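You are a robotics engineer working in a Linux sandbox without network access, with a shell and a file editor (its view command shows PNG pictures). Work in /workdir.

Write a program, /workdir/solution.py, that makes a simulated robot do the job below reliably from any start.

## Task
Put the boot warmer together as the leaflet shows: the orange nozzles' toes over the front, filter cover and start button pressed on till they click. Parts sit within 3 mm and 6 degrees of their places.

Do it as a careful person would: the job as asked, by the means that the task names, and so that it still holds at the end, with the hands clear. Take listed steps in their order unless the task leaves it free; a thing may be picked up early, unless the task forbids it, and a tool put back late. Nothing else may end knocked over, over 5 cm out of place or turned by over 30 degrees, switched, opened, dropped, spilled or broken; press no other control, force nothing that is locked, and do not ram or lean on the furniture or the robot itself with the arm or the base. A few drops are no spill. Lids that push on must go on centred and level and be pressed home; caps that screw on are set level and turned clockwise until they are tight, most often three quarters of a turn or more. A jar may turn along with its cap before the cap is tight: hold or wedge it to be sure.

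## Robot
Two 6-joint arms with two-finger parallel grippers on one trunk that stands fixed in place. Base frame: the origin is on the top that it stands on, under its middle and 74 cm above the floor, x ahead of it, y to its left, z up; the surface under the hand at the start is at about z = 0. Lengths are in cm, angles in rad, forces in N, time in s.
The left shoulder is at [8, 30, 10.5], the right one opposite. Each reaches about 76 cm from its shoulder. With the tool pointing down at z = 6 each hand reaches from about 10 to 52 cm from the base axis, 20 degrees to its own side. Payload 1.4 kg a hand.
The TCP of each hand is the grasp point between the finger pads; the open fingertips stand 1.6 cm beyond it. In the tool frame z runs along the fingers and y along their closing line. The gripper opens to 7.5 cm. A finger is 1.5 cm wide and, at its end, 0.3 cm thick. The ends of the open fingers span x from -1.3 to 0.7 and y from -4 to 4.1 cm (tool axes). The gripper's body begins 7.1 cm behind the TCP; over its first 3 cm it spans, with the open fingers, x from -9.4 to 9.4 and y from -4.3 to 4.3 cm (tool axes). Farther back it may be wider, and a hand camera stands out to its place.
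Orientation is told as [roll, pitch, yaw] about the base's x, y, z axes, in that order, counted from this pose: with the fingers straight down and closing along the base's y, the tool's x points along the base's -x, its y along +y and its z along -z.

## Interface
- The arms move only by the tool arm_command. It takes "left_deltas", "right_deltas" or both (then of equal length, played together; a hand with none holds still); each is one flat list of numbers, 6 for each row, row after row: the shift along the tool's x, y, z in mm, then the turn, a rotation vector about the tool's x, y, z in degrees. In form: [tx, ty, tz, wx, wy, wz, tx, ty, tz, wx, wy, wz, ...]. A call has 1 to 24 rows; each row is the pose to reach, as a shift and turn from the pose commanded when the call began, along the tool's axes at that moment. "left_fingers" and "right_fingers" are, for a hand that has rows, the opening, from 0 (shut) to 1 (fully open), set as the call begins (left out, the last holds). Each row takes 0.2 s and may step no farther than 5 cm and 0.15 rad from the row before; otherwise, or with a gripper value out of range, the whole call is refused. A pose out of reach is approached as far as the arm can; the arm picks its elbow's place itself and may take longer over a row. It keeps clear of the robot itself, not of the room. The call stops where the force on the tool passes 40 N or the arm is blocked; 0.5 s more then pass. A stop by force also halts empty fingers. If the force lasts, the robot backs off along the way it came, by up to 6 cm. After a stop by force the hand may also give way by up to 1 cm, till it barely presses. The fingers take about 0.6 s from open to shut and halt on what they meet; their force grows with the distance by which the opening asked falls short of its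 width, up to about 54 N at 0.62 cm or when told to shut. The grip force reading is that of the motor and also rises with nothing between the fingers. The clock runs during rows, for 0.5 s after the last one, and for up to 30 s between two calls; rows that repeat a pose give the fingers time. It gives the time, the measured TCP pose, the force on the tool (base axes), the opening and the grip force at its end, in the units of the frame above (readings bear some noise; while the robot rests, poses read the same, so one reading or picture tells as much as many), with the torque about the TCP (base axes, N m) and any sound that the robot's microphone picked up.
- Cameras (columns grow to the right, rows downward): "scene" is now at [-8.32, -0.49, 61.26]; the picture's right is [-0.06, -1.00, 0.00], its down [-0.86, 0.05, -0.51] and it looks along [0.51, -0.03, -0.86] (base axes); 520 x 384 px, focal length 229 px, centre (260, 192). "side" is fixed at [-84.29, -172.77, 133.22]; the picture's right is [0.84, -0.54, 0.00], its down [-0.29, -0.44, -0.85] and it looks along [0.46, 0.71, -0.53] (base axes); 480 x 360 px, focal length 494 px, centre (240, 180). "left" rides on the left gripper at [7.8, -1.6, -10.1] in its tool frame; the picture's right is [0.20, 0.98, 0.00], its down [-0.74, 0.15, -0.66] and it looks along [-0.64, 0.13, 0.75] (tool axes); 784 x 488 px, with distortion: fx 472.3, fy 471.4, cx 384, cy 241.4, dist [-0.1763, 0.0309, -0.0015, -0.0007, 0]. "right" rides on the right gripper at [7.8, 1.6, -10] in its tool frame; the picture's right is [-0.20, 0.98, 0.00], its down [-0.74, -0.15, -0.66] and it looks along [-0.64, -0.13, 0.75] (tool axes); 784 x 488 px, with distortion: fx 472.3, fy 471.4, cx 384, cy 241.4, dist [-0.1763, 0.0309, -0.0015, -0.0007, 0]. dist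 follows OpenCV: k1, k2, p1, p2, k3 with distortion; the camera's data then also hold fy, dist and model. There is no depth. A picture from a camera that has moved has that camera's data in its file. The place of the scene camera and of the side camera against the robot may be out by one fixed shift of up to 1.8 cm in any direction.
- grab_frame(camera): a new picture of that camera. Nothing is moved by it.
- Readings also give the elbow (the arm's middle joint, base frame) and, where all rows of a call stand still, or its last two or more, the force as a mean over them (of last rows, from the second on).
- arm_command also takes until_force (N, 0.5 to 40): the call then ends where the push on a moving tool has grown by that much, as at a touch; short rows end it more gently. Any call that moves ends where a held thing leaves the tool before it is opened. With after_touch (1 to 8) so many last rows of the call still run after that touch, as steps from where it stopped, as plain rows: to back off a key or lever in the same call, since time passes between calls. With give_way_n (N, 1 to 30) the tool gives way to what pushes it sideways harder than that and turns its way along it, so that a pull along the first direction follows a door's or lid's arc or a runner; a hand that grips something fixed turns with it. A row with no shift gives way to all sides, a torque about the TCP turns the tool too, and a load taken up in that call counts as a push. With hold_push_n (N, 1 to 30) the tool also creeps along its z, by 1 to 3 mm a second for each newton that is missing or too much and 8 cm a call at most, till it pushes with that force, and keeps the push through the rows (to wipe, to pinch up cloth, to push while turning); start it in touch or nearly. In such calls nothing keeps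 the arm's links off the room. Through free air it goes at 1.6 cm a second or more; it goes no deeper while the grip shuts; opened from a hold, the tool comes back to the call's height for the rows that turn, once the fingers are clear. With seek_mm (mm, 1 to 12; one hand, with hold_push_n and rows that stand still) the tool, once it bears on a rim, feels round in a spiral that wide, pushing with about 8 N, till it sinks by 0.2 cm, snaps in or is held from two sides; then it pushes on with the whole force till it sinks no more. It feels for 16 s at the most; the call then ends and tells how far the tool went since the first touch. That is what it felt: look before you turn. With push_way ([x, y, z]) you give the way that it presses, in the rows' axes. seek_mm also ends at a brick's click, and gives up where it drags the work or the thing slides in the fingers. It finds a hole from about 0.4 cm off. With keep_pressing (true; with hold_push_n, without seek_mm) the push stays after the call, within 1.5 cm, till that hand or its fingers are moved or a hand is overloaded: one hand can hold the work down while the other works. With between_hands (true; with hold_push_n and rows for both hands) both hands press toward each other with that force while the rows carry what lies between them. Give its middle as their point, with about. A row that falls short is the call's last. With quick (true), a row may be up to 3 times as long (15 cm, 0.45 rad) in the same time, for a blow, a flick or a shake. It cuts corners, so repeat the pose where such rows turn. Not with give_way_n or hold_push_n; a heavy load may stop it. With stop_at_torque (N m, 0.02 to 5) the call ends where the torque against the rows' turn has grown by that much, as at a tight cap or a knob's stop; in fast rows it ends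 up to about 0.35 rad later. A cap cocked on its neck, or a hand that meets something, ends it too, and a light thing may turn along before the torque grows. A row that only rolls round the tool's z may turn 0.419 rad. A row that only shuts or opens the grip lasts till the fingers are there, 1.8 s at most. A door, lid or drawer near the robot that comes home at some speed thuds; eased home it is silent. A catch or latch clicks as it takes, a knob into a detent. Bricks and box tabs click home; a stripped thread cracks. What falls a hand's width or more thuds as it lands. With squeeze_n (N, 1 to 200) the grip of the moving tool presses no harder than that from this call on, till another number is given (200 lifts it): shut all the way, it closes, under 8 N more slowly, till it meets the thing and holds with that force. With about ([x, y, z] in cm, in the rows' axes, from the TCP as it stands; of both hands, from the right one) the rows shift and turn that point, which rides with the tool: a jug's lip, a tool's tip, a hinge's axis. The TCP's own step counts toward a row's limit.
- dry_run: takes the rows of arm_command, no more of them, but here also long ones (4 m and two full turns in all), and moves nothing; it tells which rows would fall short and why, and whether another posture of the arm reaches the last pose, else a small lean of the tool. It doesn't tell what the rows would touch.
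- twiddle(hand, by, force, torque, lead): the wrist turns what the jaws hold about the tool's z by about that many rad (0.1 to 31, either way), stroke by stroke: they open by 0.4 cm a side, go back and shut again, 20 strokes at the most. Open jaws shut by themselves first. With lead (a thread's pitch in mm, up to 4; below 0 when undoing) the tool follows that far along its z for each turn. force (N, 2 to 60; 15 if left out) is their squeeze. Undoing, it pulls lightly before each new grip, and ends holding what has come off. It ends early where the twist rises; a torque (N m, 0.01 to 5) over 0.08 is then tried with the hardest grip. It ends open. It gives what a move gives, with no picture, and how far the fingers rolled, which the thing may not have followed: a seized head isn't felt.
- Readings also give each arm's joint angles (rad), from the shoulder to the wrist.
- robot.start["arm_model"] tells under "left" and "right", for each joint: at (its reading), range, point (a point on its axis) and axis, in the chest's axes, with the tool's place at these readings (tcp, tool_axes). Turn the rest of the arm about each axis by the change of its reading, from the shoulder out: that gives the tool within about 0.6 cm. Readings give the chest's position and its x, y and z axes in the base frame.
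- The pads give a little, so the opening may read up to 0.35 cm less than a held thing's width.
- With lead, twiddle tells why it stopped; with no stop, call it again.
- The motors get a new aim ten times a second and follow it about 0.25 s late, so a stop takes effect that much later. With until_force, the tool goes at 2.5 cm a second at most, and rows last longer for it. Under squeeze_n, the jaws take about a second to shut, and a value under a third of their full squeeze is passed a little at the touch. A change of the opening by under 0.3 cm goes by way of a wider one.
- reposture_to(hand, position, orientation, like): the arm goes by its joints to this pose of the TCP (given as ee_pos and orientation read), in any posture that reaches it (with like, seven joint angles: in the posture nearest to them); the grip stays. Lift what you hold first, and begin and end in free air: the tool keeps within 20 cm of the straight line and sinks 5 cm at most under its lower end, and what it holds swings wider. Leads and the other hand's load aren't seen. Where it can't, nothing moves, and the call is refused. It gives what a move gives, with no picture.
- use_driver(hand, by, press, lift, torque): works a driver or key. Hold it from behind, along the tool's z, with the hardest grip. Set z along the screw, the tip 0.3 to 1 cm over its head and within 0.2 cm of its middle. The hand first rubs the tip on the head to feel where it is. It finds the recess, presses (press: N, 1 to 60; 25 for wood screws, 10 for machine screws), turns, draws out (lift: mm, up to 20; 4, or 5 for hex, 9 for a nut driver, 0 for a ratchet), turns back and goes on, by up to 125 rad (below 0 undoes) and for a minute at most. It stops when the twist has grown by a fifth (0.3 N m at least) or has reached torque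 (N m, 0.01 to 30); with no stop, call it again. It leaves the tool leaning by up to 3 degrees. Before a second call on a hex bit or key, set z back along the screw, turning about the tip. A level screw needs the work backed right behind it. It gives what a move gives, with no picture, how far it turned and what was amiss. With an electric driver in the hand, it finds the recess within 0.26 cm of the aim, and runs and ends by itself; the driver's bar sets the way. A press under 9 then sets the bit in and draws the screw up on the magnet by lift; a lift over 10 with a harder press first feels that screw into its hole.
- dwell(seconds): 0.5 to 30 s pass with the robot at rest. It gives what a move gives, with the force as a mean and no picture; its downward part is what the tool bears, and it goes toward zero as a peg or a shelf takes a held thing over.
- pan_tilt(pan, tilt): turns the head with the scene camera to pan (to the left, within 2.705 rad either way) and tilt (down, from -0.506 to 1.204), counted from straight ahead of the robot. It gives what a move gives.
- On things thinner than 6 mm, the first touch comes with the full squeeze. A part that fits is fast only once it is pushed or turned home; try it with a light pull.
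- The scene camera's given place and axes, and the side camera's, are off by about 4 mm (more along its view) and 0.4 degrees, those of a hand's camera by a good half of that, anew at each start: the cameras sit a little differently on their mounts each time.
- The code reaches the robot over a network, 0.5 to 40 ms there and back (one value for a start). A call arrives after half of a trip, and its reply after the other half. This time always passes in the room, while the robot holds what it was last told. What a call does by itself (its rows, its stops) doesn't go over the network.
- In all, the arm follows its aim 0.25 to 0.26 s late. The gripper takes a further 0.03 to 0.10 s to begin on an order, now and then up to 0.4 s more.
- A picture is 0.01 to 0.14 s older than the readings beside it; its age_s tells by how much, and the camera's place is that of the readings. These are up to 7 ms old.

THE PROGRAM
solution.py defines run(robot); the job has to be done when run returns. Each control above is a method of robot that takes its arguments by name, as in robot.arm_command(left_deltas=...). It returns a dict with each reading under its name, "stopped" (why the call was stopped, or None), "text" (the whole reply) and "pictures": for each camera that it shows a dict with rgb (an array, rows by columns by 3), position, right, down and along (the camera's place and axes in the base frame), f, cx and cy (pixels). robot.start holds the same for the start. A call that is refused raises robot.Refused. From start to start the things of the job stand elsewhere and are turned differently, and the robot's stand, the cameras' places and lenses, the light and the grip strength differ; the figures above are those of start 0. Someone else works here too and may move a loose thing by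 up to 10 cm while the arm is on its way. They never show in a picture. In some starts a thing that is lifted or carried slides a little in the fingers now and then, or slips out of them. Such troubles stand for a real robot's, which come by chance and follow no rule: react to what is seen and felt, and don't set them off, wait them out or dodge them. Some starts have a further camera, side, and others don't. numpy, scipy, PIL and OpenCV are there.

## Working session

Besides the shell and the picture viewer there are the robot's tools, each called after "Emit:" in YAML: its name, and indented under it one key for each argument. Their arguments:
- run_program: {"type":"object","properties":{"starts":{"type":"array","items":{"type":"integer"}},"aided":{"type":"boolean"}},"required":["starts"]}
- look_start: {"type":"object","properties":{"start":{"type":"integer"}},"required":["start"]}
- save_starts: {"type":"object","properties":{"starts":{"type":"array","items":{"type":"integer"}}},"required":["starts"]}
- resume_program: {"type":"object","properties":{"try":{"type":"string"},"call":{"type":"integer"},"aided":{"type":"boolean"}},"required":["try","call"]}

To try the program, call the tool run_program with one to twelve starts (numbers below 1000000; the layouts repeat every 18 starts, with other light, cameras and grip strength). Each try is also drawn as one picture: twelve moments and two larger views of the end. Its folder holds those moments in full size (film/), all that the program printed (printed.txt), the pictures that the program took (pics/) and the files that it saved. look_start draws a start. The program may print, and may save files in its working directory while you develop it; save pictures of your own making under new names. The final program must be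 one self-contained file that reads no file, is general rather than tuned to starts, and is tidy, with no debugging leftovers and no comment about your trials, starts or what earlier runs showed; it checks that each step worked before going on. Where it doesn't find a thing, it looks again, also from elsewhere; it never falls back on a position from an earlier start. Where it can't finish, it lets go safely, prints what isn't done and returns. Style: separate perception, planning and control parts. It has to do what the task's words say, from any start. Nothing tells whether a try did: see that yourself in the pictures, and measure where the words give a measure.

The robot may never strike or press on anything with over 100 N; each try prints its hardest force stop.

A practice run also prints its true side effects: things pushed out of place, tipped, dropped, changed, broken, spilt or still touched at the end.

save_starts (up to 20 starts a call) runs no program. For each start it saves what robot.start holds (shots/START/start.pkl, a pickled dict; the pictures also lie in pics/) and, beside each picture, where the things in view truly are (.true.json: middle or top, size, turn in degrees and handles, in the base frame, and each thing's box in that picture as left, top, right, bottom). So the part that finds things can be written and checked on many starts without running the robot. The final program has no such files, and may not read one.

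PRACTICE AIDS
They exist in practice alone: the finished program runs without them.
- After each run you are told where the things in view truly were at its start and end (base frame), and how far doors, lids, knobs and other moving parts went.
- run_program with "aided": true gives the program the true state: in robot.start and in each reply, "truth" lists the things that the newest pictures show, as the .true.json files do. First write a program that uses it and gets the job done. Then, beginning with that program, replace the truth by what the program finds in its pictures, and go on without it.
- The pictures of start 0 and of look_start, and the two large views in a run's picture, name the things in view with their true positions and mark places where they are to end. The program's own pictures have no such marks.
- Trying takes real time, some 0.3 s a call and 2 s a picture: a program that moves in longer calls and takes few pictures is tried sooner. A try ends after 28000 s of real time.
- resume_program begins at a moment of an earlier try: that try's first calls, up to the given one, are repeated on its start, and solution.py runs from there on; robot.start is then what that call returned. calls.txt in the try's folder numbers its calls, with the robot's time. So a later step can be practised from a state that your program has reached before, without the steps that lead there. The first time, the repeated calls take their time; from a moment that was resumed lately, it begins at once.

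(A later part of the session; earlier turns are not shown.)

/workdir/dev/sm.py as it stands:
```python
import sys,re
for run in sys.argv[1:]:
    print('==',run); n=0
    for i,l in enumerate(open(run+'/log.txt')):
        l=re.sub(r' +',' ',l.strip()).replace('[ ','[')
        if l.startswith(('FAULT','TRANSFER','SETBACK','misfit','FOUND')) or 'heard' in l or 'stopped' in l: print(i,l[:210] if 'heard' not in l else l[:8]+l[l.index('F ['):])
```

```bash
cd /workdir; cat dev/vd.py; ls runs/025_start163; cat runs/025_start163/printed.txt | tail -20; python3 dev/sm.py runs/025_start163 | grep -v misfit | head -80
```

```text
# verdict from the last true state of an aided run, or from pasted 'truly, at the end' text on stdin
import sys,pickle,re,numpy as np
SP=[(x,4.2) for x in(-10.8,-3.6,3.6,10.8)]
SEATS={'drip pan':[(0,4.2,5.8)],'long grey tube':[(x,y,10.55) for x,y in SP],'teal glove nozzle':[(x,y,17.3) for x,y in SP[1:3]],
'short black tube':[(x,y,17.55) for x,y in SP[::3]],'orange boot nozzle':[(x,y-1.3,22.6) for x,y in SP[::3]],'air filter':[(-9.1,-4.8,6.6)],'cedar cartridge':[(-4.7,-4.8,6.6)],'filter cover':[(-7,-4.8,6.9)],'start button':[(9.5,-5,5.9)]}
def verdict(T):
    b=[t for t in T if t['name']=='boot warmer base'][0]; a=np.radians(b['yaw']); R=np.array([[np.cos(a),np.sin(a)],[-np.sin(a),np.cos(a)]])
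    worst=0; wz=0; bad=[]; yaws=[]
    for n,seats in SEATS.items():
        c=[t for t in T if t['name']==n]
        for s in seats:
            if not c: bad.append('unseen '+n); continue
            e=[np.r_[R@(np.array(t['centre'][:2])-b['centre'][:2]),t['centre'][2]]-s for t in c]; i=np.argmin(np.linalg.norm(e,axis=1))
            d=np.linalg.norm(e[i][:2]); worst=max(worst,d); wz=max(wz,abs(e[i][2]))
            if np.linalg.norm(e[i])>0.33 or c[i].get('tilt',0)>3 or n in('filter cover','start button') and abs(e[i][2])>0.05: bad.append(f"{n} {np.round(e[i],2)} t{c[i].get('tilt')}")
            if 'orange' in n: yaws.append((c[i]['yaw']-b['yaw']+180)%360-180)
    return f"{'BAD' if bad or max(map(abs,yaws),default=9)>5 else 'OK '} xy {worst:.2f} z {wz:.2f} toes {yaws} {bad or ''}"
if __name__=='__main__':
    for run in sys.argv[1:]:
        f=open(run+'/looks.pkl','rb'); T=None
        while True:
            try: d=pickle.load(f)
            except EOFError: break
            if d['cam']=='scene': T=d['truth']
        print(run,verdict(T),'|',' '.join(open(run+'/printed.txt').read().split())[:400])
calls.txt
ck
film
film.png
log.txt
looks.pkl
moves.pkl
ov
pics
printed.txt
solution.py
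Setback: the filter cover has moved.
Setback: the black tube is not where it should be.
The boot warmer is put together.
== runs/025_start163
8 FOUND base[34.6 18.6 3.4]t0 leafl[63.8 10.7 12.5]t0 pan[41.6 38.9 0.8]t0 teal[22.9 51.5 3.4]t0 teal[41.6 -7.2 3.4]t0 grey[46.8 48.4 5.2]t0 air[20.3 1.4 1.5]t0 grey[34.7 2.4 5.2]t0 cover[44.5 -21.6 1.9]t0 black[
25 FOUND grey[14.9 62.3 5.2]t0 black[33.8 65.1 3.7]t0 orang[26. -14.7 3.2]t0 MISSING ['start button']
29 FOUND butto[26.2 57.8 0.9]t0 MISSING []
31 TRANSFER drip pan left at [41.6 39. -0. ] -> slot [33.4 14.5 5. ] lean 0 tilt 10 wide 7.5 cost 0.2 real 104s
54 TRANSFER cedar cartridge left at [48.3 1.3 0. ] -> slot [40.1 22.3 5.4] lean 0 tilt 20 wide 3.5 cost 2.4 real 154s
84 TRANSFER air filter left at [20.3 1.6 0. ] -> slot [44.4 21.4 5.4] lean 0 tilt 20 wide 5.4 cost 0.0 real 218s
113 TRANSFER filter cover right at [44.7 -21.3 -0. ] -> table [16.5 -9. 0. ] lean 0 tilt 10 wide 7.5 cost 3.1 real 283s
116 SETBACK the filter cover has moved
120 TRANSFER filter cover right at [44.2 -15.3 -0. ] -> table [15. 6. 0.] lean 0 tilt 10 wide 7.5 cost 4.6 real 297s
141 TRANSFER filter cover left at [15.1 6.2 0. ] -> slot [42.4 21.9 5.3] lean 0 tilt 10 wide 7.5 cost 0.0 real 342s
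176 #157 298F [3 -1 3] o0.0 g12 {'heard': 'snap'}
181 TRANSFER start button left at [26.3 57.9 -0. ] -> slot [26.4 25.8 5.2] lean 0 tilt 10 wide 5.0 cost 0.0 real 416s
202 #181 334F [0 1 6] o2.7 g34 {'heard': 'snap'}
213 TRANSFER grey tube left at [15. 62.5 -0. ] -> slot [44.1 12.3 5.8] lean 0 tilt 20 wide 6.2 cost 0.0 real 484s
237 TRANSFER grey tube left at [34.8 2.7 -0. ] -> slot [37.1 14. 5.8] lean 0 tilt 20 wide 6.2 cost 0.0 real 542s
261 TRANSFER grey tube left at [46.7 48.4 -0. ] -> slot [30. 15.5 5.8] lean 0 tilt 20 wide 6.2 cost 0.0 real 591s
284 TRANSFER grey tube right at [48.4 -4.9 -0. ] -> slot [22.9 17.1 5.8] lean 0 tilt 30 wide 6.2 cost 0.2 real 638s
312 TRANSFER teal nozzle left at [41.6 -6.9 -0. ] -> slot [37.1 13.9 14.4] lean 0 tilt 30 wide 6.2 cost 0.1 real 703s
338 TRANSFER teal nozzle left at [22.9 51.5 0. ] -> slot [30. 15.5 14.4] lean 0 tilt 20 wide 6.2 cost 0.2 real 762s
365 TRANSFER black tube left at [33.8 65.1 0. ] -> slot [44. 12.3 14.4] lean 0 tilt 30 wide 6.2 cost 0.2 real 819s
384 SETBACK the black tube is not where it should be
392 TRANSFER black tube left at [42.7 12.4 20.2] -> table [36. 39. 0.] lean 0 tilt 30 wide 6.2 cost 6.0 real 885s
404 FOUND grey[44. 12.3 10.6]t0 black[36.1 39.1 3.7]t0 MISSING []
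405 TRANSFER black tube left at [30.9 -21.1 0. ] -> slot [44. 12.3 14.4] lean 0 tilt 40 wide 6.2 cost 1.0 real 912s
431 TRANSFER black tube left at [36.1 39.1 0. ] -> slot [22.9 17.1 14.4] lean 0 tilt 50 wide 6.2 cost 1.7 real 967s
457 TRANSFER orange nozzle left at [22.7 43.4 0. ] -> table [20.4 0.4 0. ] lean 0 tilt 10 wide 5.7 cost 3.7 real 1034s
480 TRANSFER orange nozzle right at [20.2 0.3 0. ] -> slot [23. 17.1 19.9] lean 0 tilt 50 wide 5.7 cost 0.5 real 1096s
512 FOUND pan[33.6 14.7 5.8]t0 MISSING []
513 TRANSFER orange nozzle left at [27.3 -15. -0. ] -> table [36.6 37.9 0. ] lean 0 tilt 30 wide 5.7 cost 4.6 real 1162s
534 TRANSFER orange nozzle left at [36.6 38. 0. ] -> slot [44.1 12.3 19.9] lean 0 tilt 40 wide 7.5 cost 0.9 real 1214s
```

```bash
cd /workdir; cat src/50_control.py; cat dev/seg.sh
```

```text
# ======================================================================================
# Control
# ======================================================================================

class Setback(Exception):
    """Something did not go as planned; the job looks again and goes on from what it finds."""


class Impasse(Exception):
    """The job cannot go on."""


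class Arm:
    """Moves one hand to true poses and keeps its estimate up to date."""

    ROWS_PER_CALL, LONGEST_ROW, WIDEST_ROW = 24, 3.5, 0.12
    STIFFNESS = np.array([80.0, 80.0, 80.0, 10.0, 10.0, 10.0])  # of the joints, in N m per rad
    PARKED = np.array([-0.45, -0.6, 1.8, 0.5, np.pi / 2, 0.0])
    SQUEEZE = 40

    def __init__(self, robot, hand, planner):
        self.robot, self.hand, self.planner, self.name = robot, hand, planner, hand.name
        self.aim = hand.read_pose

    def run(self, aims, opening=None):
        """Runs rows given as poses of the kind that the motors read."""
        options = {"squeeze_n": self.SQUEEZE} if opening == 0 else {}
        if opening is not None:
            options[self.name + "_fingers"] = float(np.clip(opening / FULL_OPENING, 0, 1))
        for first in range(0, len(aims), self.ROWS_PER_CALL):
            chunk = np.array(aims[first:first + self.ROWS_PER_CALL])
            rows = to_twist(inverse(self.aim) @ chunk) * np.repeat([10, 1 / DEG], 3)
            reply = self.robot.arm_command(**{self.name + "_deltas": rows.ravel().tolist()}, **options)
            narrowed = self.hand.opening - reply[self.name + "_opening"]
            self.hand.update(self.hand.pose_in(reply))
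            self.hand.opening = reply[self.name + "_opening"]
            self.planner.world.hear(self.hand, str(reply.get("heard")))
            short = "out of reach" in reply["text"]
            self.aim = self.hand.read_pose if short or reply["stopped"] else chunk[-1]
            if short and norm(chunk[-1, :3, 3] - self.aim[:3, 3]) > 1.0:
                self.hand.barred.append(np.nan_to_num(self.hand.kinematics.joints(chunk[-1])))
            dbg.moved(self, reply, len(chunk), options)  #dbg
            if reply["stopped"]:
                raise Setback(f"the {self.name} arm was {reply['stopped']}")
            if self.hand.held and opening is None and narrowed > 0.8:
                raise Setback(f"the {self.hand.held.kind.name} has slipped in the fingers")

    def rows_to(self, aim, step):
        change = to_twist(inverse(self.aim) @ aim)
        count = int(max(norm(change[:3]) / step, norm(change[3:]) / (0.05 * step))) + 1
        return list(between(self.aim, aim, np.arange(1, count + 1) / count))

    def joints_for(self, goal):
        q = self.hand.joints(goal)
        if self.hand.kinematics.slack(q) < -0.02:
            raise Setback(f"the {self.name} arm cannot reach that far")
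        return q

    def expect(self, goal, tolerance):
        """Makes sure that the tool has got near a true pose."""
        if norm(goal[:3, 3] - self.hand.pose()[:3, 3]) > tolerance:
            self.relax()
            raise Setback(f"the {self.name} arm was held up")

    def glide(self, goal, step=1.2, tolerance=1.5):
        """Moves the tool straight to a true pose, allowing for how the arm trails its aim now."""
        rows = self.rows_to(self.hand.kinematics.tool(self.joints_for(goal)) @ inverse(self.hand.read_pose) @ self.aim, step)
        self.run(rows + rows[-1:])
        self.expect(goal, tolerance)

    def settle(self, goal, tolerance, point=np.zeros(3), tries=3):
        """Repeats a move until the joints' friction has left a point of the tool within the tolerance."""
        for _ in range(tries):
            now = self.hand.pose()
            distance = norm((carry(goal, point) - carry(now, point)) * [1, 1, 0.5])
            if distance < tolerance and norm(to_twist(inverse(now) @ goal)[3:]) < 0.8 * DEG + tolerance / 10:
                break
            self.glide(goal)
            if self.strained():
                self.relax()
                raise Setback(f"the {self.name} arm has met something")

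    def travel(self, goal, opening=None):
        """Follows a free path to joint angles, the slower the tighter it is."""
        self.hand.opening = opening or self.hand.opening
        corners = self.planner.path(self.hand, goal)
        if corners is None:
            raise Setback(f"the {self.name} arm finds no free path")
        q = np.vstack([self.planner.segment(*pair, step=0.25) for pair in zip(corners, corners[1:])])
        tools = self.hand.kinematics.tool(q)
        steps = np.repeat(np.clip(self.planner.clearance_now(self.hand, q[::6]), 0.8, self.LONGEST_ROW), 6)[1:len(q)]
        changes = to_twist(inverse(tools[:-1]) @ tools[1:])
        progress = np.cumsum(np.maximum(norm(changes[:, :3]), norm(changes[:, 3:]) * self.LONGEST_ROW / self.WIDEST_ROW) / steps)
        marks = np.linspace(0, progress[-1], int(progress[-1]) + 2)[1:]
        rows = list(tools[1:][np.minimum(np.searchsorted(progress, marks), len(progress) - 1)])
        self.run(self.rows_to(rows[0], 2.4) + rows[1:] + rows[-1:], opening)
        self.expect(self.hand.links(goal)[3], 2.5)

    def rise(self):
        """First move, before anything is known: up and back from the table."""
        start, origin = self.hand.read_pose, self.hand.kinematics.origin
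        outward = unit((start[:3, 3] - origin) * [1, 1, 0])
        self.run(self.rows_to(shift(z=2.5) @ start, 1.5))
        high = shift(*origin[:2], 26) @ shift(*33 * outward) @ hand_pose(np.arctan2(*outward[1::-1]), 40 * DEG)
        self.run(self.rows_to(high, 2.0))

    def back_off(self):
        """Leaves a tight spot on a straight line."""
        if self.planner.clearance_now(self.hand, self.hand.q[None])[0] < 1.0:
            goal = self.planner.way_out(self.hand)
            if goal is not None:
                self.relax()
                self.glide(goal, 0.8)

    def park(self):
        if norm(self.hand.q - self.PARKED) > 0.15:
            self.back_off()
            self.travel(self.PARKED)

    def grip(self, opening):
        self.run([self.aim] * 3, opening)

    def strained(self):
        """Whether the tool trails its aim by more than friction and weight account for."""
        lag = to_twist(inverse(self.aim) @ self.hand.read_pose)
        return norm(lag[:3]) > 1.1 or norm(lag[3:]) > 2.2 * DEG

    def relax(self):
        """Takes the aim back to where the tool is, if it pushes on something."""
        if self.strained():
            self.run(self.rows_to(self.hand.read_pose, 1.0))

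    def push(self, force, point):
        """Sets the soft joints to press a point of the tool straight down with that force."""
        kinematics = self.hand.kinematics
        heights = carry(kinematics.tool(self.hand.q + 1e-4 * np.eye(7, 6)), point[None])[:, 0, 2]
        levers = (heights[:6] - heights[6]) / 1e-4 / 100
        rows = self.rows_to(kinematics.tool(self.hand.q - force * levers / self.STIFFNESS), 0.6)
        self.run(rows + rows[-1:])
#!/bin/bash
# seg.sh run from to names
sed -n "$2,$3p" /workdir/runs/$1/log.txt | sed -E 's/ +/ /g; s/\[ /[/g' | awk -v N="^($4):" '{ if ($2=="LOOK") { s=$1" "$2" "$3" "$4; for(i=5;i<=NF;i++) if ($i ~ N || $i ~ /ALIAS/) s=s" "$i; n=index($0,"| err"); print s, (n?substr($0,n):"") } else print }' | cut -c1-${5:-170}
```

```bash
cd /workdir; grep -n "" runs/025_start163/log.txt | awk -F: '{print $1}' | tail -1; grep -n -E "^(36[5-9]|37[0-9]|38[0-9]|39[0-9]|40[0-5]) " runs/025_start163/log.txt | head -3; dev/seg.sh 025_start163 365 406 'black|grey|base' 220
```

```text
566
#323 LOOK 118 scene base:0.99/0.3 grey:0.79/1.0 grey:0.85/0.5 grey:0.93/0.3 grey:0.93/0.8 black:0.78/1.0 black:0.78/0.6 | err base[0.15 0.39 -0.13]t0/0.0
TRANSFER black tube left at [33.8 65.1 0. ] -> slot [44. 12.3 14.4] lean 0 tilt 30 wide 6.2 cost 0.2 real 819s
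#324 572 l n13 [31.92 62.31 9.16] lag [-0.07 -0.13 0.02] [0.3 -0.3 -0.3] F [-2 -3 -1] o6.2 g0 {'fingers': 0.83} 
#325 LOOK 119 left black:0.82/1.0 | err base[0.15 0.38 -0.13]t0/0.0
#326 574 l n5 [32.96 63.97 5.74] lag [-0.07 -0.12 0.17] [0.2 -0.2 0.2] F [-1 -1 1] o6.2 g0 
#327 LOOK 120 left black:0.87/1.0 | err base[0.14 0.39 -0.13]t0/0.0
#328 576 l n4 [33.49 64.81 3.25] lag [-0.28 -0.31 -0. ] [-0.3 0.2 0.5] F [-1 -2 0] o6.2 g0 
#329 577 l n2 [33.75 65.14 3.43] lag [-0.19 -0.26 -0.08] [-0.1 0.3 0.5] F [0 -2 0] o6.2 g0 
#330 580 l n3 [33.82 65.24 3.48] lag [-0.12 -0.16 -0.03] [-0.1 0.1 0.1] F [0 1 0] o3.91 g33 {'n': 40, 'fingers': 0.0} 
#331 581 l n4 [33.86 65.21 6.43] lag [-0.09 -0.19 -0.58] [-0.4 0.3 0.1] F [0 0 -2] o3.91 g33 
#332 LOOK 121 left black:0.92/0.8 | err base[0.14 0.39 -0.13]t0/0.0 black[0.32 0.36 0. ]t0/0.4
#333 586 l n21 [44.26 12.21 21.75] lag [0.03 -0.07 -0.08] [-0.3 -0. 0.1] F [4 -2 3] o3.81 g33 
#334 LOOK 122 left black:0.75/0.8 grey:0.74/0.5 | err base[0.14 0.38 -0.13]t0/0.0 black[0.11 0.28 0.1 ]t0/2.7
#335 588 l n2 [44.03 12.3 20.92] lag [-0.13 -0.08 0.08] [-0.1 -0.1 -0. ] F [-2 1 -2] o3.81 g33 
#336 589 l n2 [44.14 12.28 19.51] lag [-0.16 -0.08 -0.26] [0.5 0.4 0.1] F [3 -1 1] o3.81 g32 
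#337 LOOK 123 left black:0.94/0.8 grey:0.86/0.3 | err base[0.16 0.4 -0.13]t0/0.0 black[0.16 0.39 0.07]t3/2.7
#338 590 l n2 [44.13 12.41 19.62] lag [-0.15 -0.04 -0.3 ] [0.3 0.6 0.2] F [1 -1 1] o3.81 g33 
#339 592 l n4 [44.15 12.32 18.55] lag [-0.15 -0.05 -0.34] [0.1 0.7 0.1] F [2 -1 1] o3.81 g33 
#340 593 l n4 [44.22 12.36 17.85] lag [-0.07 -0.02 -0.33] [0. 0.8 0. ] F [3 -1 2] o3.81 g33 
#341 LOOK 124 left black:0.50/0.8 grey:0.32/0.7 | err base[0.14 0.37 -0.13]t0/0.0 black[0.16 0.32 0.02]t0/0.2 LOST:grey LOST:black
SETBACK the black tube is not where it should be
CHECKPOINT 341
#342 594 l n3 [44.23 12.38 17.86] lag [-0.08 -0.02 -0.33] [0. 0.8 0. ] F [3 -1 0] o3.81 g33 {'n': 40, 'fingers': 0.0} 
#343 597 l n9 [42.76 12.41 23.82] lag [-0.05 0.03 0.02] [-0.4 -0. -0.4] F [-2 1 -2] o3.81 g33 
#344 LOOK 125 scene base:0.99/0.3 grey:0.79/1.0 grey:0.89/0.4 grey:0.93/0.3 grey:0.96/0.2? black:0.78/1.0 | err base[0.14 0.37 -0.13]t0/0.0 black[0.07 0.32 -0.01]t1/0.9 LOST:grey LOST:black
#345 601 r n17 [34.69 -2.72 16.08] lag [0. 0.01 0.14] [-0.2 -0.1 -0.4] F [-4 -3 -1] o7.5 g0 {'fingers': 1.0} 
#346 LOOK 126 right base:0.97/0.0 grey:0.85/0.5 grey:0.91/0.6 grey:0.85/0.9 grey:0.86/0.5 black:0.92/0.6? | err base[0.11 0.36 -0.13]t0/0.0 black[0.05 0.31 -0.02]t1/0.9 LOST:black
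#347 606 r n17 [33. -43.53 40.13] lag [-0.04 0.05 -0.07] [-0.1 0.3 0.3] F [1 1 -1] o7.5 g0 
TRANSFER black tube left at [42.7 12.4 20.2] -> table [36. 39. 0.] lean 0 tilt 30 wide 6.2 cost 6.0 real 885s
#348 610 l n15 [36.18 38.9 6.93] lag [0.09 -0.13 -0.15] [0. 0.4 0.3] F [0 -2 0] o3.81 g33 
#349 LOOK 127 left base:0.84/0.1 black:0.74/0.8? | err base[0.11 0.37 -0.13]t0/0.0 black[0.18 0.33 0.03]t1/1.6
#350 612 l n5 [36.06 39.1 4.72] lag [0.06 -0.05 0.03] [0.2 -0. 0.4] F [0 0 1] o3.81 g33 
#351 613 l n3 [35.96 39.02 3.87] lag [-0.11 -0.08 0.01] [-0. 0.2 0.2] F [0 -1 1] o3.81 g32 
#352 614 l n2 [36.22 39.1 3.56] lag [-0.01 -0.03 0.14] [0.1 -0.2 -0. ] F [1 0 1] o3.81 g33 
#353 615 l n3 [36.21 39.07 3.5 ] lag [-0.02 -0.06 0.08] [0.1 -0.2 -0. ] F [2 0 0] o5.31 g0 {'fingers': 0.71} 
#354 617 l n7 [33.26 38.28 8.91] lag [0.02 -0.15 -0.24] [-0.1 0.2 0.1] F [1 -2 0] o5.31 g0 
#355 LOOK 128 left base:0.80/0.1 black:0.85/1.0 | err base[0.09 0.35 -0.13]t0/0.0
CHECKPOINT 355
#356 621 l n12 [33.38 43.96 39.16] lag [-0.08 -0.03 -0.52] [-0. 0.6 -0.1] F [0 1 -1] o5.31 g0 
#357 LOOK 129 scene base:0.99/0.3 grey:0.84/1.0 grey:0.85/0.4 grey:0.95/0.3 grey:0.92/0.8 black:0.77/1.0 black:0.93/1.0 | err base[0.09 0.35 -0.13]t0/0.0
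FOUND grey[44. 12.3 10.6]t0 black[36.1 39.1 3.7]t0 MISSING []
TRANSFER black tube left at [30.9 -21.1 0. ] -> slot [44. 12.3 14.4] lean 0 tilt 40 wide 6.2 cost 1.0 real 912s
```

```bash
cd /workdir; cat src/30_perception.py | sed -n 1,470p
```

```text
# ======================================================================================
# Perception
# ======================================================================================

def spreads(shifts, degrees):
    """Covariance of a twist from the standard deviations of its shifts and turns."""
    return np.diag(np.r_[np.broadcast_to(shifts, 3), np.broadcast_to(degrees, 3) * DEG] ** 2)


def reframe(covariance, frame):
    """Covariance of a twist in a frame, as that of the same twist in the frame's parent."""
    return adjoint(frame) @ covariance @ adjoint(frame).T


class Picture:
    """A camera's picture with its lens; points are given in the camera's frame."""

    GAMMA = 1.4  # blur is even in this power of the pixel values, so edges lie where they seem to

    def __init__(self, data):
        self.rgb = data["rgb"].astype(np.float32)
        self.size = np.array(self.rgb.shape[1::-1])
        self.focal = np.array([data["f"], data.get("fy", data["f"])])
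        self.centre = np.array([data["cx"], data["cy"]])
        self.lens = np.array(data.get("dist", np.zeros(5)))
        axes = np.array([data["right"], data["down"], data["along"]]).T
        self.stated_pose = pose(Rotation.from_matrix(axes).as_matrix(), data["position"])
        self.smooth = cv2.GaussianBlur((self.rgb / 255) ** self.GAMMA, (0, 0), 0.7)
        self.edge_maps = {}

    def project(self, points):
        """Pixels of points; those behind or far beside the camera fall outside the picture."""
        depth = np.maximum(points[..., 2], 1e-3)
        x, y = points[..., 0] / depth, points[..., 1] / depth
        if self.lens.any():
            k1, k2, p1, p2, k3 = self.lens
            r = np.minimum(x * x + y * y, 2.0)
            gain = 1 + r * (k1 + r * (k2 + r * k3))
            x, y = x * gain + 2 * p1 * x * y + p2 * (r + 2 * x * x), y * gain + 2 * p2 * x * y + p1 * (r + 2 * y * y)
        return np.stack([x, y], -1) * self.focal + self.centre

    def trace(self, points, steps):
        """Pixels of edge samples, the edges' normals there and the samples' lengths in pixels."""
        pixels = self.project(points)
        along = (self.project(points + 0.05 * steps) - pixels) / 0.05
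        return pixels, unit(along)[..., ::-1] * [-1, 1], norm(along)

    def contains(self, pixels, border=3):
        return ((pixels > border) & (pixels < self.size - 1 - border)).all(-1)

    def cells(self, pixels):
        """Row and column indices of pixels, kept within the picture."""
        whole = np.clip(pixels + 0.5, 0, self.size - 1).astype(int)
        return whole[..., 1], whole[..., 0]

    def edge_map(self, blur):
        """How clearly an edge runs through each pixel, for eight directions of its normal."""
        if not self.edge_maps:
            image = cv2.GaussianBlur(np.log(self.rgb + 40), (0, 0), 1.1)
            dx, dy = cv2.Sobel(image, -1, 1, 0, scale=1 / 8), cv2.Sobel(image, -1, 0, 1, scale=1 / 8)
            channel = np.argmax(dx * dx + dy * dy, 2)[..., None]
            dx, dy = np.take_along_axis(dx, channel, 2), np.take_along_axis(dy, channel, 2)
            power = dx * dx + dy * dy + 1e-12
            angles = np.arange(8, dtype=np.float32) * np.pi / 8
            aligned = (dx * np.cos(angles) + dy * np.sin(angles)) ** 2 / power
            aligned = aligned * aligned * aligned
            sharp = aligned * aligned * power / (power + 0.02 ** 2)
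            self.edge_maps[0] = sharp - 0.7 * sharp.mean(2, keepdims=True)
        if blur not in self.edge_maps:
            self.edge_maps[blur] = cv2.GaussianBlur(self.edge_maps[0], (0, 0), blur) * max(blur, 1.5)
        return self.edge_maps[blur]

    def edginess(self, pixels, normals, blur):
        direction = np.round(np.arctan2(normals[..., 1], normals[..., 0]) * 8 / np.pi).astype(int) % 8
        return self.edge_map(blur)[(*self.cells(pixels), direction)] * self.contains(pixels, 0)

    def nearest_edges(self, pixels, normals, shades, sigma):
        """Offset along each normal to the likeliest edge, and that edge's contrast."""
        reach = np.ceil(2.5 * sigma + 1)
        offsets = np.arange(-reach - 1.5, reach + 1.6, 0.5)
        lines = pixels[:, None] + normals[:, None] * offsets[:, None]
        profile = 0
        for aside in (-1.5, 0, 1.5):
            grid = (lines + aside * normals[:, None, ::-1] * [1, -1]).astype(np.float32)
            profile = profile + cv2.remap(self.smooth, grid, None, cv2.INTER_LINEAR, borderMode=cv2.BORDER_REPLICATE) / 3
        change = profile[:, 2:] - profile[:, :-2]
        slope = norm(change)
        before, here, after = slope[:, :-2], slope[:, 1:-1], slope[:, 2:]
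        peak = (here > before) & (here >= after) & (change[:, 1:-1].sum(2) * shades[:, None] >= 0)
        places = offsets[2:-2] + 0.25 * (before - after) / np.minimum(before - 2 * here + after, -1e-9) * peak
        logs = np.log(profile ** (1 / self.GAMMA) * 255 + 40)
        contrast = norm(logs[:, 3:-1] - logs[:, 1:-3]) / np.sqrt(3) * peak
        best = np.arange(len(pixels)), np.argmax(edge_weight(places, contrast, sigma), 1)
        return places[best], contrast[best]


def edge_weight(offset, contrast, sigma):
    clear = contrast ** 2 / (contrast ** 2 + 0.02 ** 2) * np.sqrt(np.minimum(contrast / 0.12, 1))
    return clear * np.exp(-0.5 * (offset / sigma) ** 2)


class Filter:
    """Error-state Kalman filter; each owner of a block of the state applies its own corrections."""

    def __init__(self):
        self.covariance = np.zeros((0, 0))
        self.owners = []

    def __len__(self):
        return len(self.covariance)

    def enrol(self, owner, size):
        block = slice(len(self), len(self) + size)
        self.covariance = np.pad(self.covariance, (0, size))
        self.owners.append((owner, block))
        return block

    def stir(self, block, noise, keep=1.0):
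        """Keeps that share of a block's error and adds fresh noise to it."""
        self.covariance[block] *= keep
        self.covariance[:, block] *= keep
        self.covariance[block, block] += noise

    def sensitivity(self, thing, observer):
        """How the thing's pose as the observer has it (a twist in its own frame) follows the state."""
        return adjoint(inverse(thing.pose())) @ (thing.jacobian() - observer.jacobian())

    def uncertainty(self, thing, observer):
        sensitivity = self.sensitivity(thing, observer)
        return sensitivity @ self.covariance @ sensitivity.T

    def fuse(self, thing, observer, match, floor):
        """Takes in a match of the thing in the observer's picture, trusting it no more than the floor."""
        soften = np.linalg.inv(np.eye(6) + match.information @ floor)
        information, pull = soften @ match.information, soften @ match.pull
        applied = np.zeros(len(self))
        for _ in range(3):
            sensitivity = self.sensitivity(thing, observer)
            gap = to_twist(inverse(thing.pose()) @ observer.pose() @ match.pose) + sensitivity @ applied
            link = self.covariance @ sensitivity.T
            gain = link @ np.linalg.inv(np.eye(6) + information @ sensitivity @ link)
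            step = gain @ (information @ gap + pull) - applied
            for owner, block in self.owners:
                owner.correct(step[block])
            applied += step
        self.covariance -= gain @ information @ link.T
        self.covariance = (self.covariance + self.covariance.T) / 2


class Hand:
    """Where an arm truly is: its readings, corrected by its estimated errors."""

    OFFSET, SAG, STAND, PLAY = (slice(6 * i, 6 * i + 6) for i in range(4))
    PLAY_NOISE = np.diag(np.array([0.13, 0.13, 0.16, 0.22, 0.28, 0.22]) * DEG) ** 2

    def __init__(self, name, start, estimator):
        self.name, self.estimator = name, estimator
        self.kinematics = Kinematics(start["arm_model"][name], np.array(start["chest position"]))
        self.errors = np.zeros(24)
        self.errors[self.SAG] = np.array([0, 0.07, 0.15, 0.45, 1.0, 0]) * DEG
        self.block = estimator.enrol(self, 24)
        self.read_pose = self.pose_in(start)
        self.q = self.kinematics.joints(self.read_pose)
        self.opening, self.held = FULL_OPENING, None
        self.barred = []  # joint readings that the robot would not take
        estimator.stir(self.block, self.first_covariance())
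        self.camera = HandCamera(self, inverse(self.read_pose) @ Picture(start["pictures"][name]).stated_pose)

    def first_covariance(self):
        """The joints may be far out, but together they leave the fingertips near their readings."""
        sigmas = np.r_[np.full(6, 3.0 * DEG), np.array([0, 0.05, 0.1, 0.3, 0.8, 0]) * DEG,
                       np.full(3, 1.5), np.full(3, 0.7 * DEG), np.sqrt(np.diag(self.PLAY_NOISE))]
        covariance = np.diag(sigmas ** 2)
        x, y, _ = self.kinematics.origin
        for azimuth, distance in itertools.product((-0.8, 0.0, 0.8), (25, 42)):
            spot = shift(x + distance * np.cos(azimuth), y + distance * np.sin(azimuth), 8)
            rates = self.rates(self.kinematics.joints(spot @ hand_pose(azimuth, 0.3)))
            rates = (adjoint(inverse(spot)) @ rates)[:3]
            link = covariance @ rates.T
            covariance -= link @ np.linalg.solve(rates @ link + 2.5 ** 2 * np.eye(3), link.T)
        return covariance

    def doubt(self):
        """Opens the estimate of its errors to revision."""
        self.estimator.stir(self.block, 0.15 * self.first_covariance())

    def pose_in(self, reading):
        rotation = Rotation.from_euler("xyz", reading[self.name + "_orientation"]).as_matrix()
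        return pose(rotation @ FINGERS_DOWN, reading[self.name + "_ee_pos"])

    def update(self, read_pose):
        """Takes a new reading; the farther the arm has moved, the more its play has changed."""
        q = self.kinematics.joints(read_pose)
        travel = np.abs(q - self.q).max()
        if travel > 0.003:
            keep = 0.85 * np.exp(-travel / 0.4)
            self.errors[self.PLAY] *= keep
            self.estimator.stir(slice(self.block.stop - 6, self.block.stop), (1 - keep ** 2) * self.PLAY_NOISE, keep)
        self.read_pose, self.q = read_pose, q

    def bend(self, q, errors):
        return errors[..., self.OFFSET] + errors[..., self.PLAY] + errors[..., self.SAG] * self.kinematics.gravity_torque(q)

    def stand(self, errors):
        return shift(*self.kinematics.origin) @ from_twist(errors[..., self.STAND]) @ shift(*-self.kinematics.origin)

    def links(self, q, errors=None):
        """True frames of the links at these joint readings; the error of the stand spares the upper arm."""
        errors = self.errors if errors is None else errors
        upper, *others = self.kinematics.links(q + self.bend(q, errors))
        return [upper] + [self.stand(errors) @ link for link in others]

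    def joints(self, tool):
        """Joint readings at which the tool truly has these poses."""
        true = self.kinematics.joints(inverse(self.stand(self.errors)) @ tool)
        return true - self.bend(true - self.bend(true, self.errors), self.errors)

    def pose(self):
        return self.links(self.q)[3]

    def rates(self, q):
        changed = self.links(q, self.errors + 1e-5 * np.eye(24))[3]
        return to_twist(changed @ inverse(self.links(q)[3])).T / 1e-5

    def jacobian(self):
        jacobian = np.zeros((6, len(self.estimator)))
        jacobian[:, self.block] = self.rates(self.q)
        return jacobian

    def correct(self, step):
        self.errors += step

    def balls(self, q):
        """Centres of the balls that cover the arm and its camera, and their radii."""
        links = self.links(q)
        centres = [carry(link, balls[:, :3]) for link, balls in zip(links, LINK_BALLS)]
        centres.append(carry(links[3], self.camera.local[None, :3, 3]))
        return np.concatenate(centres, -2), np.r_[np.vstack(LINK_BALLS)[:, 3], CAMERA_RADIUS]

    def fist(self, q):
        """Centre and radius of a ball that covers the fingers."""
        return carry(self.links(q)[3], np.array([[-1.5, 0, -3.0]])), np.array([5.5])

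    def column(self):
        """Balls that cover the arm's fixed column."""
        x, y, _ = self.kinematics.origin
        return balls_along((x, y, 1.5), (x, y, 7), 4.0)

    def foot(self):
        """Balls that cover the room which the robot keeps free round the column and its plate."""
        x, y, _ = self.kinematics.origin
        return np.vstack([self.column(), balls_along((x, y - 8, 3), (x, y + 8, 3), 4.0)])

    def fingers(self):
        return [Finger(self, side) for side in FINGERS]


class Frame:
    """Something with an uncertain pose in its parent (in the room, if it has none)."""

    def __init__(self, estimator):
        self.estimator, self.block = estimator, estimator.enrol(self, 6)
        self.parent, self.local = None, np.eye(4)

    def attach(self, parent, local, covariance):
        self.parent, self.local = parent, local
        self.estimator.stir(self.block, covariance, keep=0.0)

    def loosen(self, covariance):
        self.estimator.stir(self.block, covariance)

    def pose(self):
        return self.local if self.parent is None else self.parent.pose() @ self.local

    def jacobian(self):
        jacobian = np.zeros((6, len(self.estimator))) if self.parent is None else self.parent.jacobian()
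        jacobian[:, self.block] += adjoint(self.pose())
        return jacobian

    def correct(self, step):
        self.local = self.local @ from_twist(step)


class HandCamera(Frame):
    def __init__(self, hand, mount):
        super().__init__(hand.estimator)
        self.name, self.mount = hand.name, mount
        self.attach(hand, mount, spreads(0.2, 0.25))

    def take(self, picture):
        self.parent.update(picture.stated_pose @ inverse(self.mount))


class SceneCamera(Frame):
    """The head's camera: off by a fixed shift in the room and by a twist on its mount."""

    def __init__(self, estimator):
        super().__init__(estimator)
        self.name, self.stated = "scene", np.eye(4)
        self.attach(Frame(estimator), np.eye(4), spreads((0.35, 0.35, 0.6), 0.4))
        self.parent.loosen(spreads(0.8, 0.0))

    def take(self, picture):
        self.local = picture.stated_pose @ inverse(self.stated) @ self.local
        self.stated = picture.stated_pose


class Finger:
    """A finger in view, which tells how the hand's camera sits."""

    def __init__(self, hand, side):
        self.hand, self.shape, self.local = hand, FINGERS[side], shift(y=side * hand.opening / 2)

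    def pose(self):
        return self.hand.pose() @ self.local

    def jacobian(self):
        return self.hand.jacobian()


class Plate(Frame):
    """The plate under an arm: a landmark that ties what the cameras see to the robot's own frame."""

    def __init__(self, hand):
        super().__init__(hand.estimator)
        self.shape = PLATE
        self.attach(None, shift(*hand.kinematics.origin[:2]), spreads(0.1, 0.3))


class Body(Frame):
    """A thing on the table, in a hand or in its place on the base."""

    def __init__(self, kind, estimator):
        super().__init__(estimator)
        self.kind, self.shape = kind, kind.shape
        self.lost = self.doubted = self.seated = self.latched = False

    @property
    def located(self):
        """Whether neither it nor the base that carries it is lost."""
        return not self.lost and not (isinstance(self.parent, Body) and self.parent.lost)

    def set_down(self, placed, distance, degrees):
        """Puts it on the table, uncertain by that much along the table."""
        self.attach(None, placed, spreads(0.02, 0.15))
        self.loosen(self.sliding(distance, degrees))
        self.lost = self.seated = self.latched = False

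    def pin(self, base, seat):
        """Takes it to sit on a seat in the base's frame, where it has little play but to turn."""
        yaw = yaw_of(inverse(base.pose() @ seat) @ self.pose())
        keyed = self.kind.symmetry == 2
        self.attach(base, seat @ turn("z", np.pi * np.round(yaw / np.pi) if keyed else yaw),
                    spreads((0.05, 0.05, 0.06), (0.2, 0.2, 0.4 if keyed else 4)))
        self.lost, self.seated = False, True

    def sliding(self, distance, degrees):
        """Covariance of a slide along the table."""
        return reframe(spreads((distance, distance, 0), (0, 0, degrees)), pose(self.pose()[:3, :3].T))

    def slack(self):
        """Covariance of how it may move unseen: in the fingers, on the base or along the table."""
        if isinstance(self.parent, Hand):
            return reframe(spreads((0.5, 0.05, 0.5), (0.5, 6, 0.5)), inverse(self.local))
        if self.parent is not None or lean_of(self.pose()) > 0.1:
            return reframe(spreads(0.5, 5), shift(*self.shape.middle))
        return self.sliding(1.0, min(8, 50 / self.shape.radius))

    def middle(self):
        return carry(self.pose(), self.shape.middle)


@dataclass
class Match:
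    """A shape fitted to a picture's edges."""
    pose: np.ndarray         # in the camera's frame
    information: np.ndarray  # what the edges tell of a twist of that pose
    pull: np.ndarray         # the information times the twist that the edges alone ask for
    support: float           # share of the outline in view that lies on edges
    shown: float             # share of the outline that is in view


@dataclass
class Find:
    """Something in a picture that may be a missing thing."""
    kind: Kind
    merit: float
    pose: np.ndarray   # in the room
    match: Match
    base: Body = None  # given if it lies on that rather than on the table

    def middle(self):
        return carry(self.pose, self.kind.shape.middle)


class Sight:
    """A picture together with what may hide things in it."""

    def __init__(self, picture, camera, world):
        self.picture, self.camera, self.world = picture, camera, world
        self.random = np.random.default_rng(0)
        self.robot_depth = self.draw_robot()
        self.colours = None

    def draw_robot(self):
        """Depth image of the robot, but for the gripper that carries this camera."""
        balls = [POLE_BALLS]
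        for hand in self.world.hands:
            balls.append(hand.column())
            if hand.camera is not self.camera:
                balls.append(np.column_stack(hand.balls(hand.q)))
        balls = np.vstack(balls)
        centres = carry(inverse(self.camera.pose()), balls[:, :3])
        depth = np.full(self.picture.size[::-1], np.inf, np.float32)
        for centre, radius in sorted(zip(centres, balls[:, 3] + 0.5), key=lambda ball: -ball[0][2]):
            if centre[2] > 1.2 * radius:
                corners = self.picture.project(rounded(centre[None], radius))
                cv2.fillConvexPoly(depth, cv2.convexHull(np.clip(corners, -4000, 4000).astype(np.int32)), centre[2])
        return depth

    def screens(self, thing):
        """Shapes that may hide the thing, each with the camera's pose in its frame and a margin."""
        eye = self.camera.pose()
        screens = [(body.shape, inverse(body.pose()) @ eye, -0.1) for body in self.world.bodies
                   if body is not thing and body.located and (thing is None or body.parent is not thing)]
        for hand in self.world.hands:
            own = hand.camera is self.camera
            margin = 0.2 if thing is not None and thing is hand.held else 0.3 if own else 0.6
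            screens += [(finger.shape, inverse(finger.pose()) @ eye, margin) for finger in hand.fingers()
                        if not (isinstance(thing, Finger) and thing.shape is finger.shape and own)]
        return screens

    def in_view(self, points, screens):
        pixels = self.picture.project(points)
        shown = self.picture.contains(pixels) & (points[:, 2] < self.robot_depth[self.picture.cells(pixels)])
        way = unit(points.mean(0))
        cone = np.arccos(np.clip(unit(points) @ way, -1, 1)).max()
        for shape, eye, margin in screens:
            centre = carry(inverse(eye), shape.middle)
            width = np.arcsin((shape.radius + 1) / norm(centre)) if shape.radius + 1 < norm(centre) else np.pi
            if shown.any() and np.arccos(np.clip(unit(centre) @ way, -1, 1)) < cone + width:
                shown[shown] = ~shape.hides(eye[:3, 3], carry(eye, points[shown]), margin)
        return shown

    def shows(self, points):
        """Which points of the room are in view."""
        return self.in_view(carry(inverse(self.camera.pose()), points), self.screens(None))

    def outline(self, shape, placed, screens):
        """Indices of a shape's edge samples that are in view, and their share of its whole outline."""
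        eye = inverse(placed)[:3, 3]
        samples = shape.outline(eye, finest=2.6 * norm(eye - shape.middle) / self.picture.focal[0])
        if len(samples) == 0:
            return samples, 0.0
        if shape is BASE.shape:
            screens = screens + [(body.shape, inverse(placed @ body.local), -0.1) for body in self.world.on_base()]
        shown = self.in_view(carry(placed, shape.points[samples]), screens)
        return samples[shown], shown.mean()

    def trace(self, shape, placed, samples):
        return self.picture.trace(carry(placed, shape.points[samples]), shape.steps[samples] @ placed[:3, :3].T)

    def pixel_rates(self, shape, placed, samples, normals):
        """How far the samples move along their normals with a twist of the shape."""
        points = shape.points[samples]
        moved = self.picture.project(carry(placed, points + 1e-3 * np.eye(4, 3)[:, None]))
        rates = ((moved[:3] - moved[3]) * normals).sum(-1).T / 1e-3
        return np.c_[rates, np.cross(points, rates)]
```

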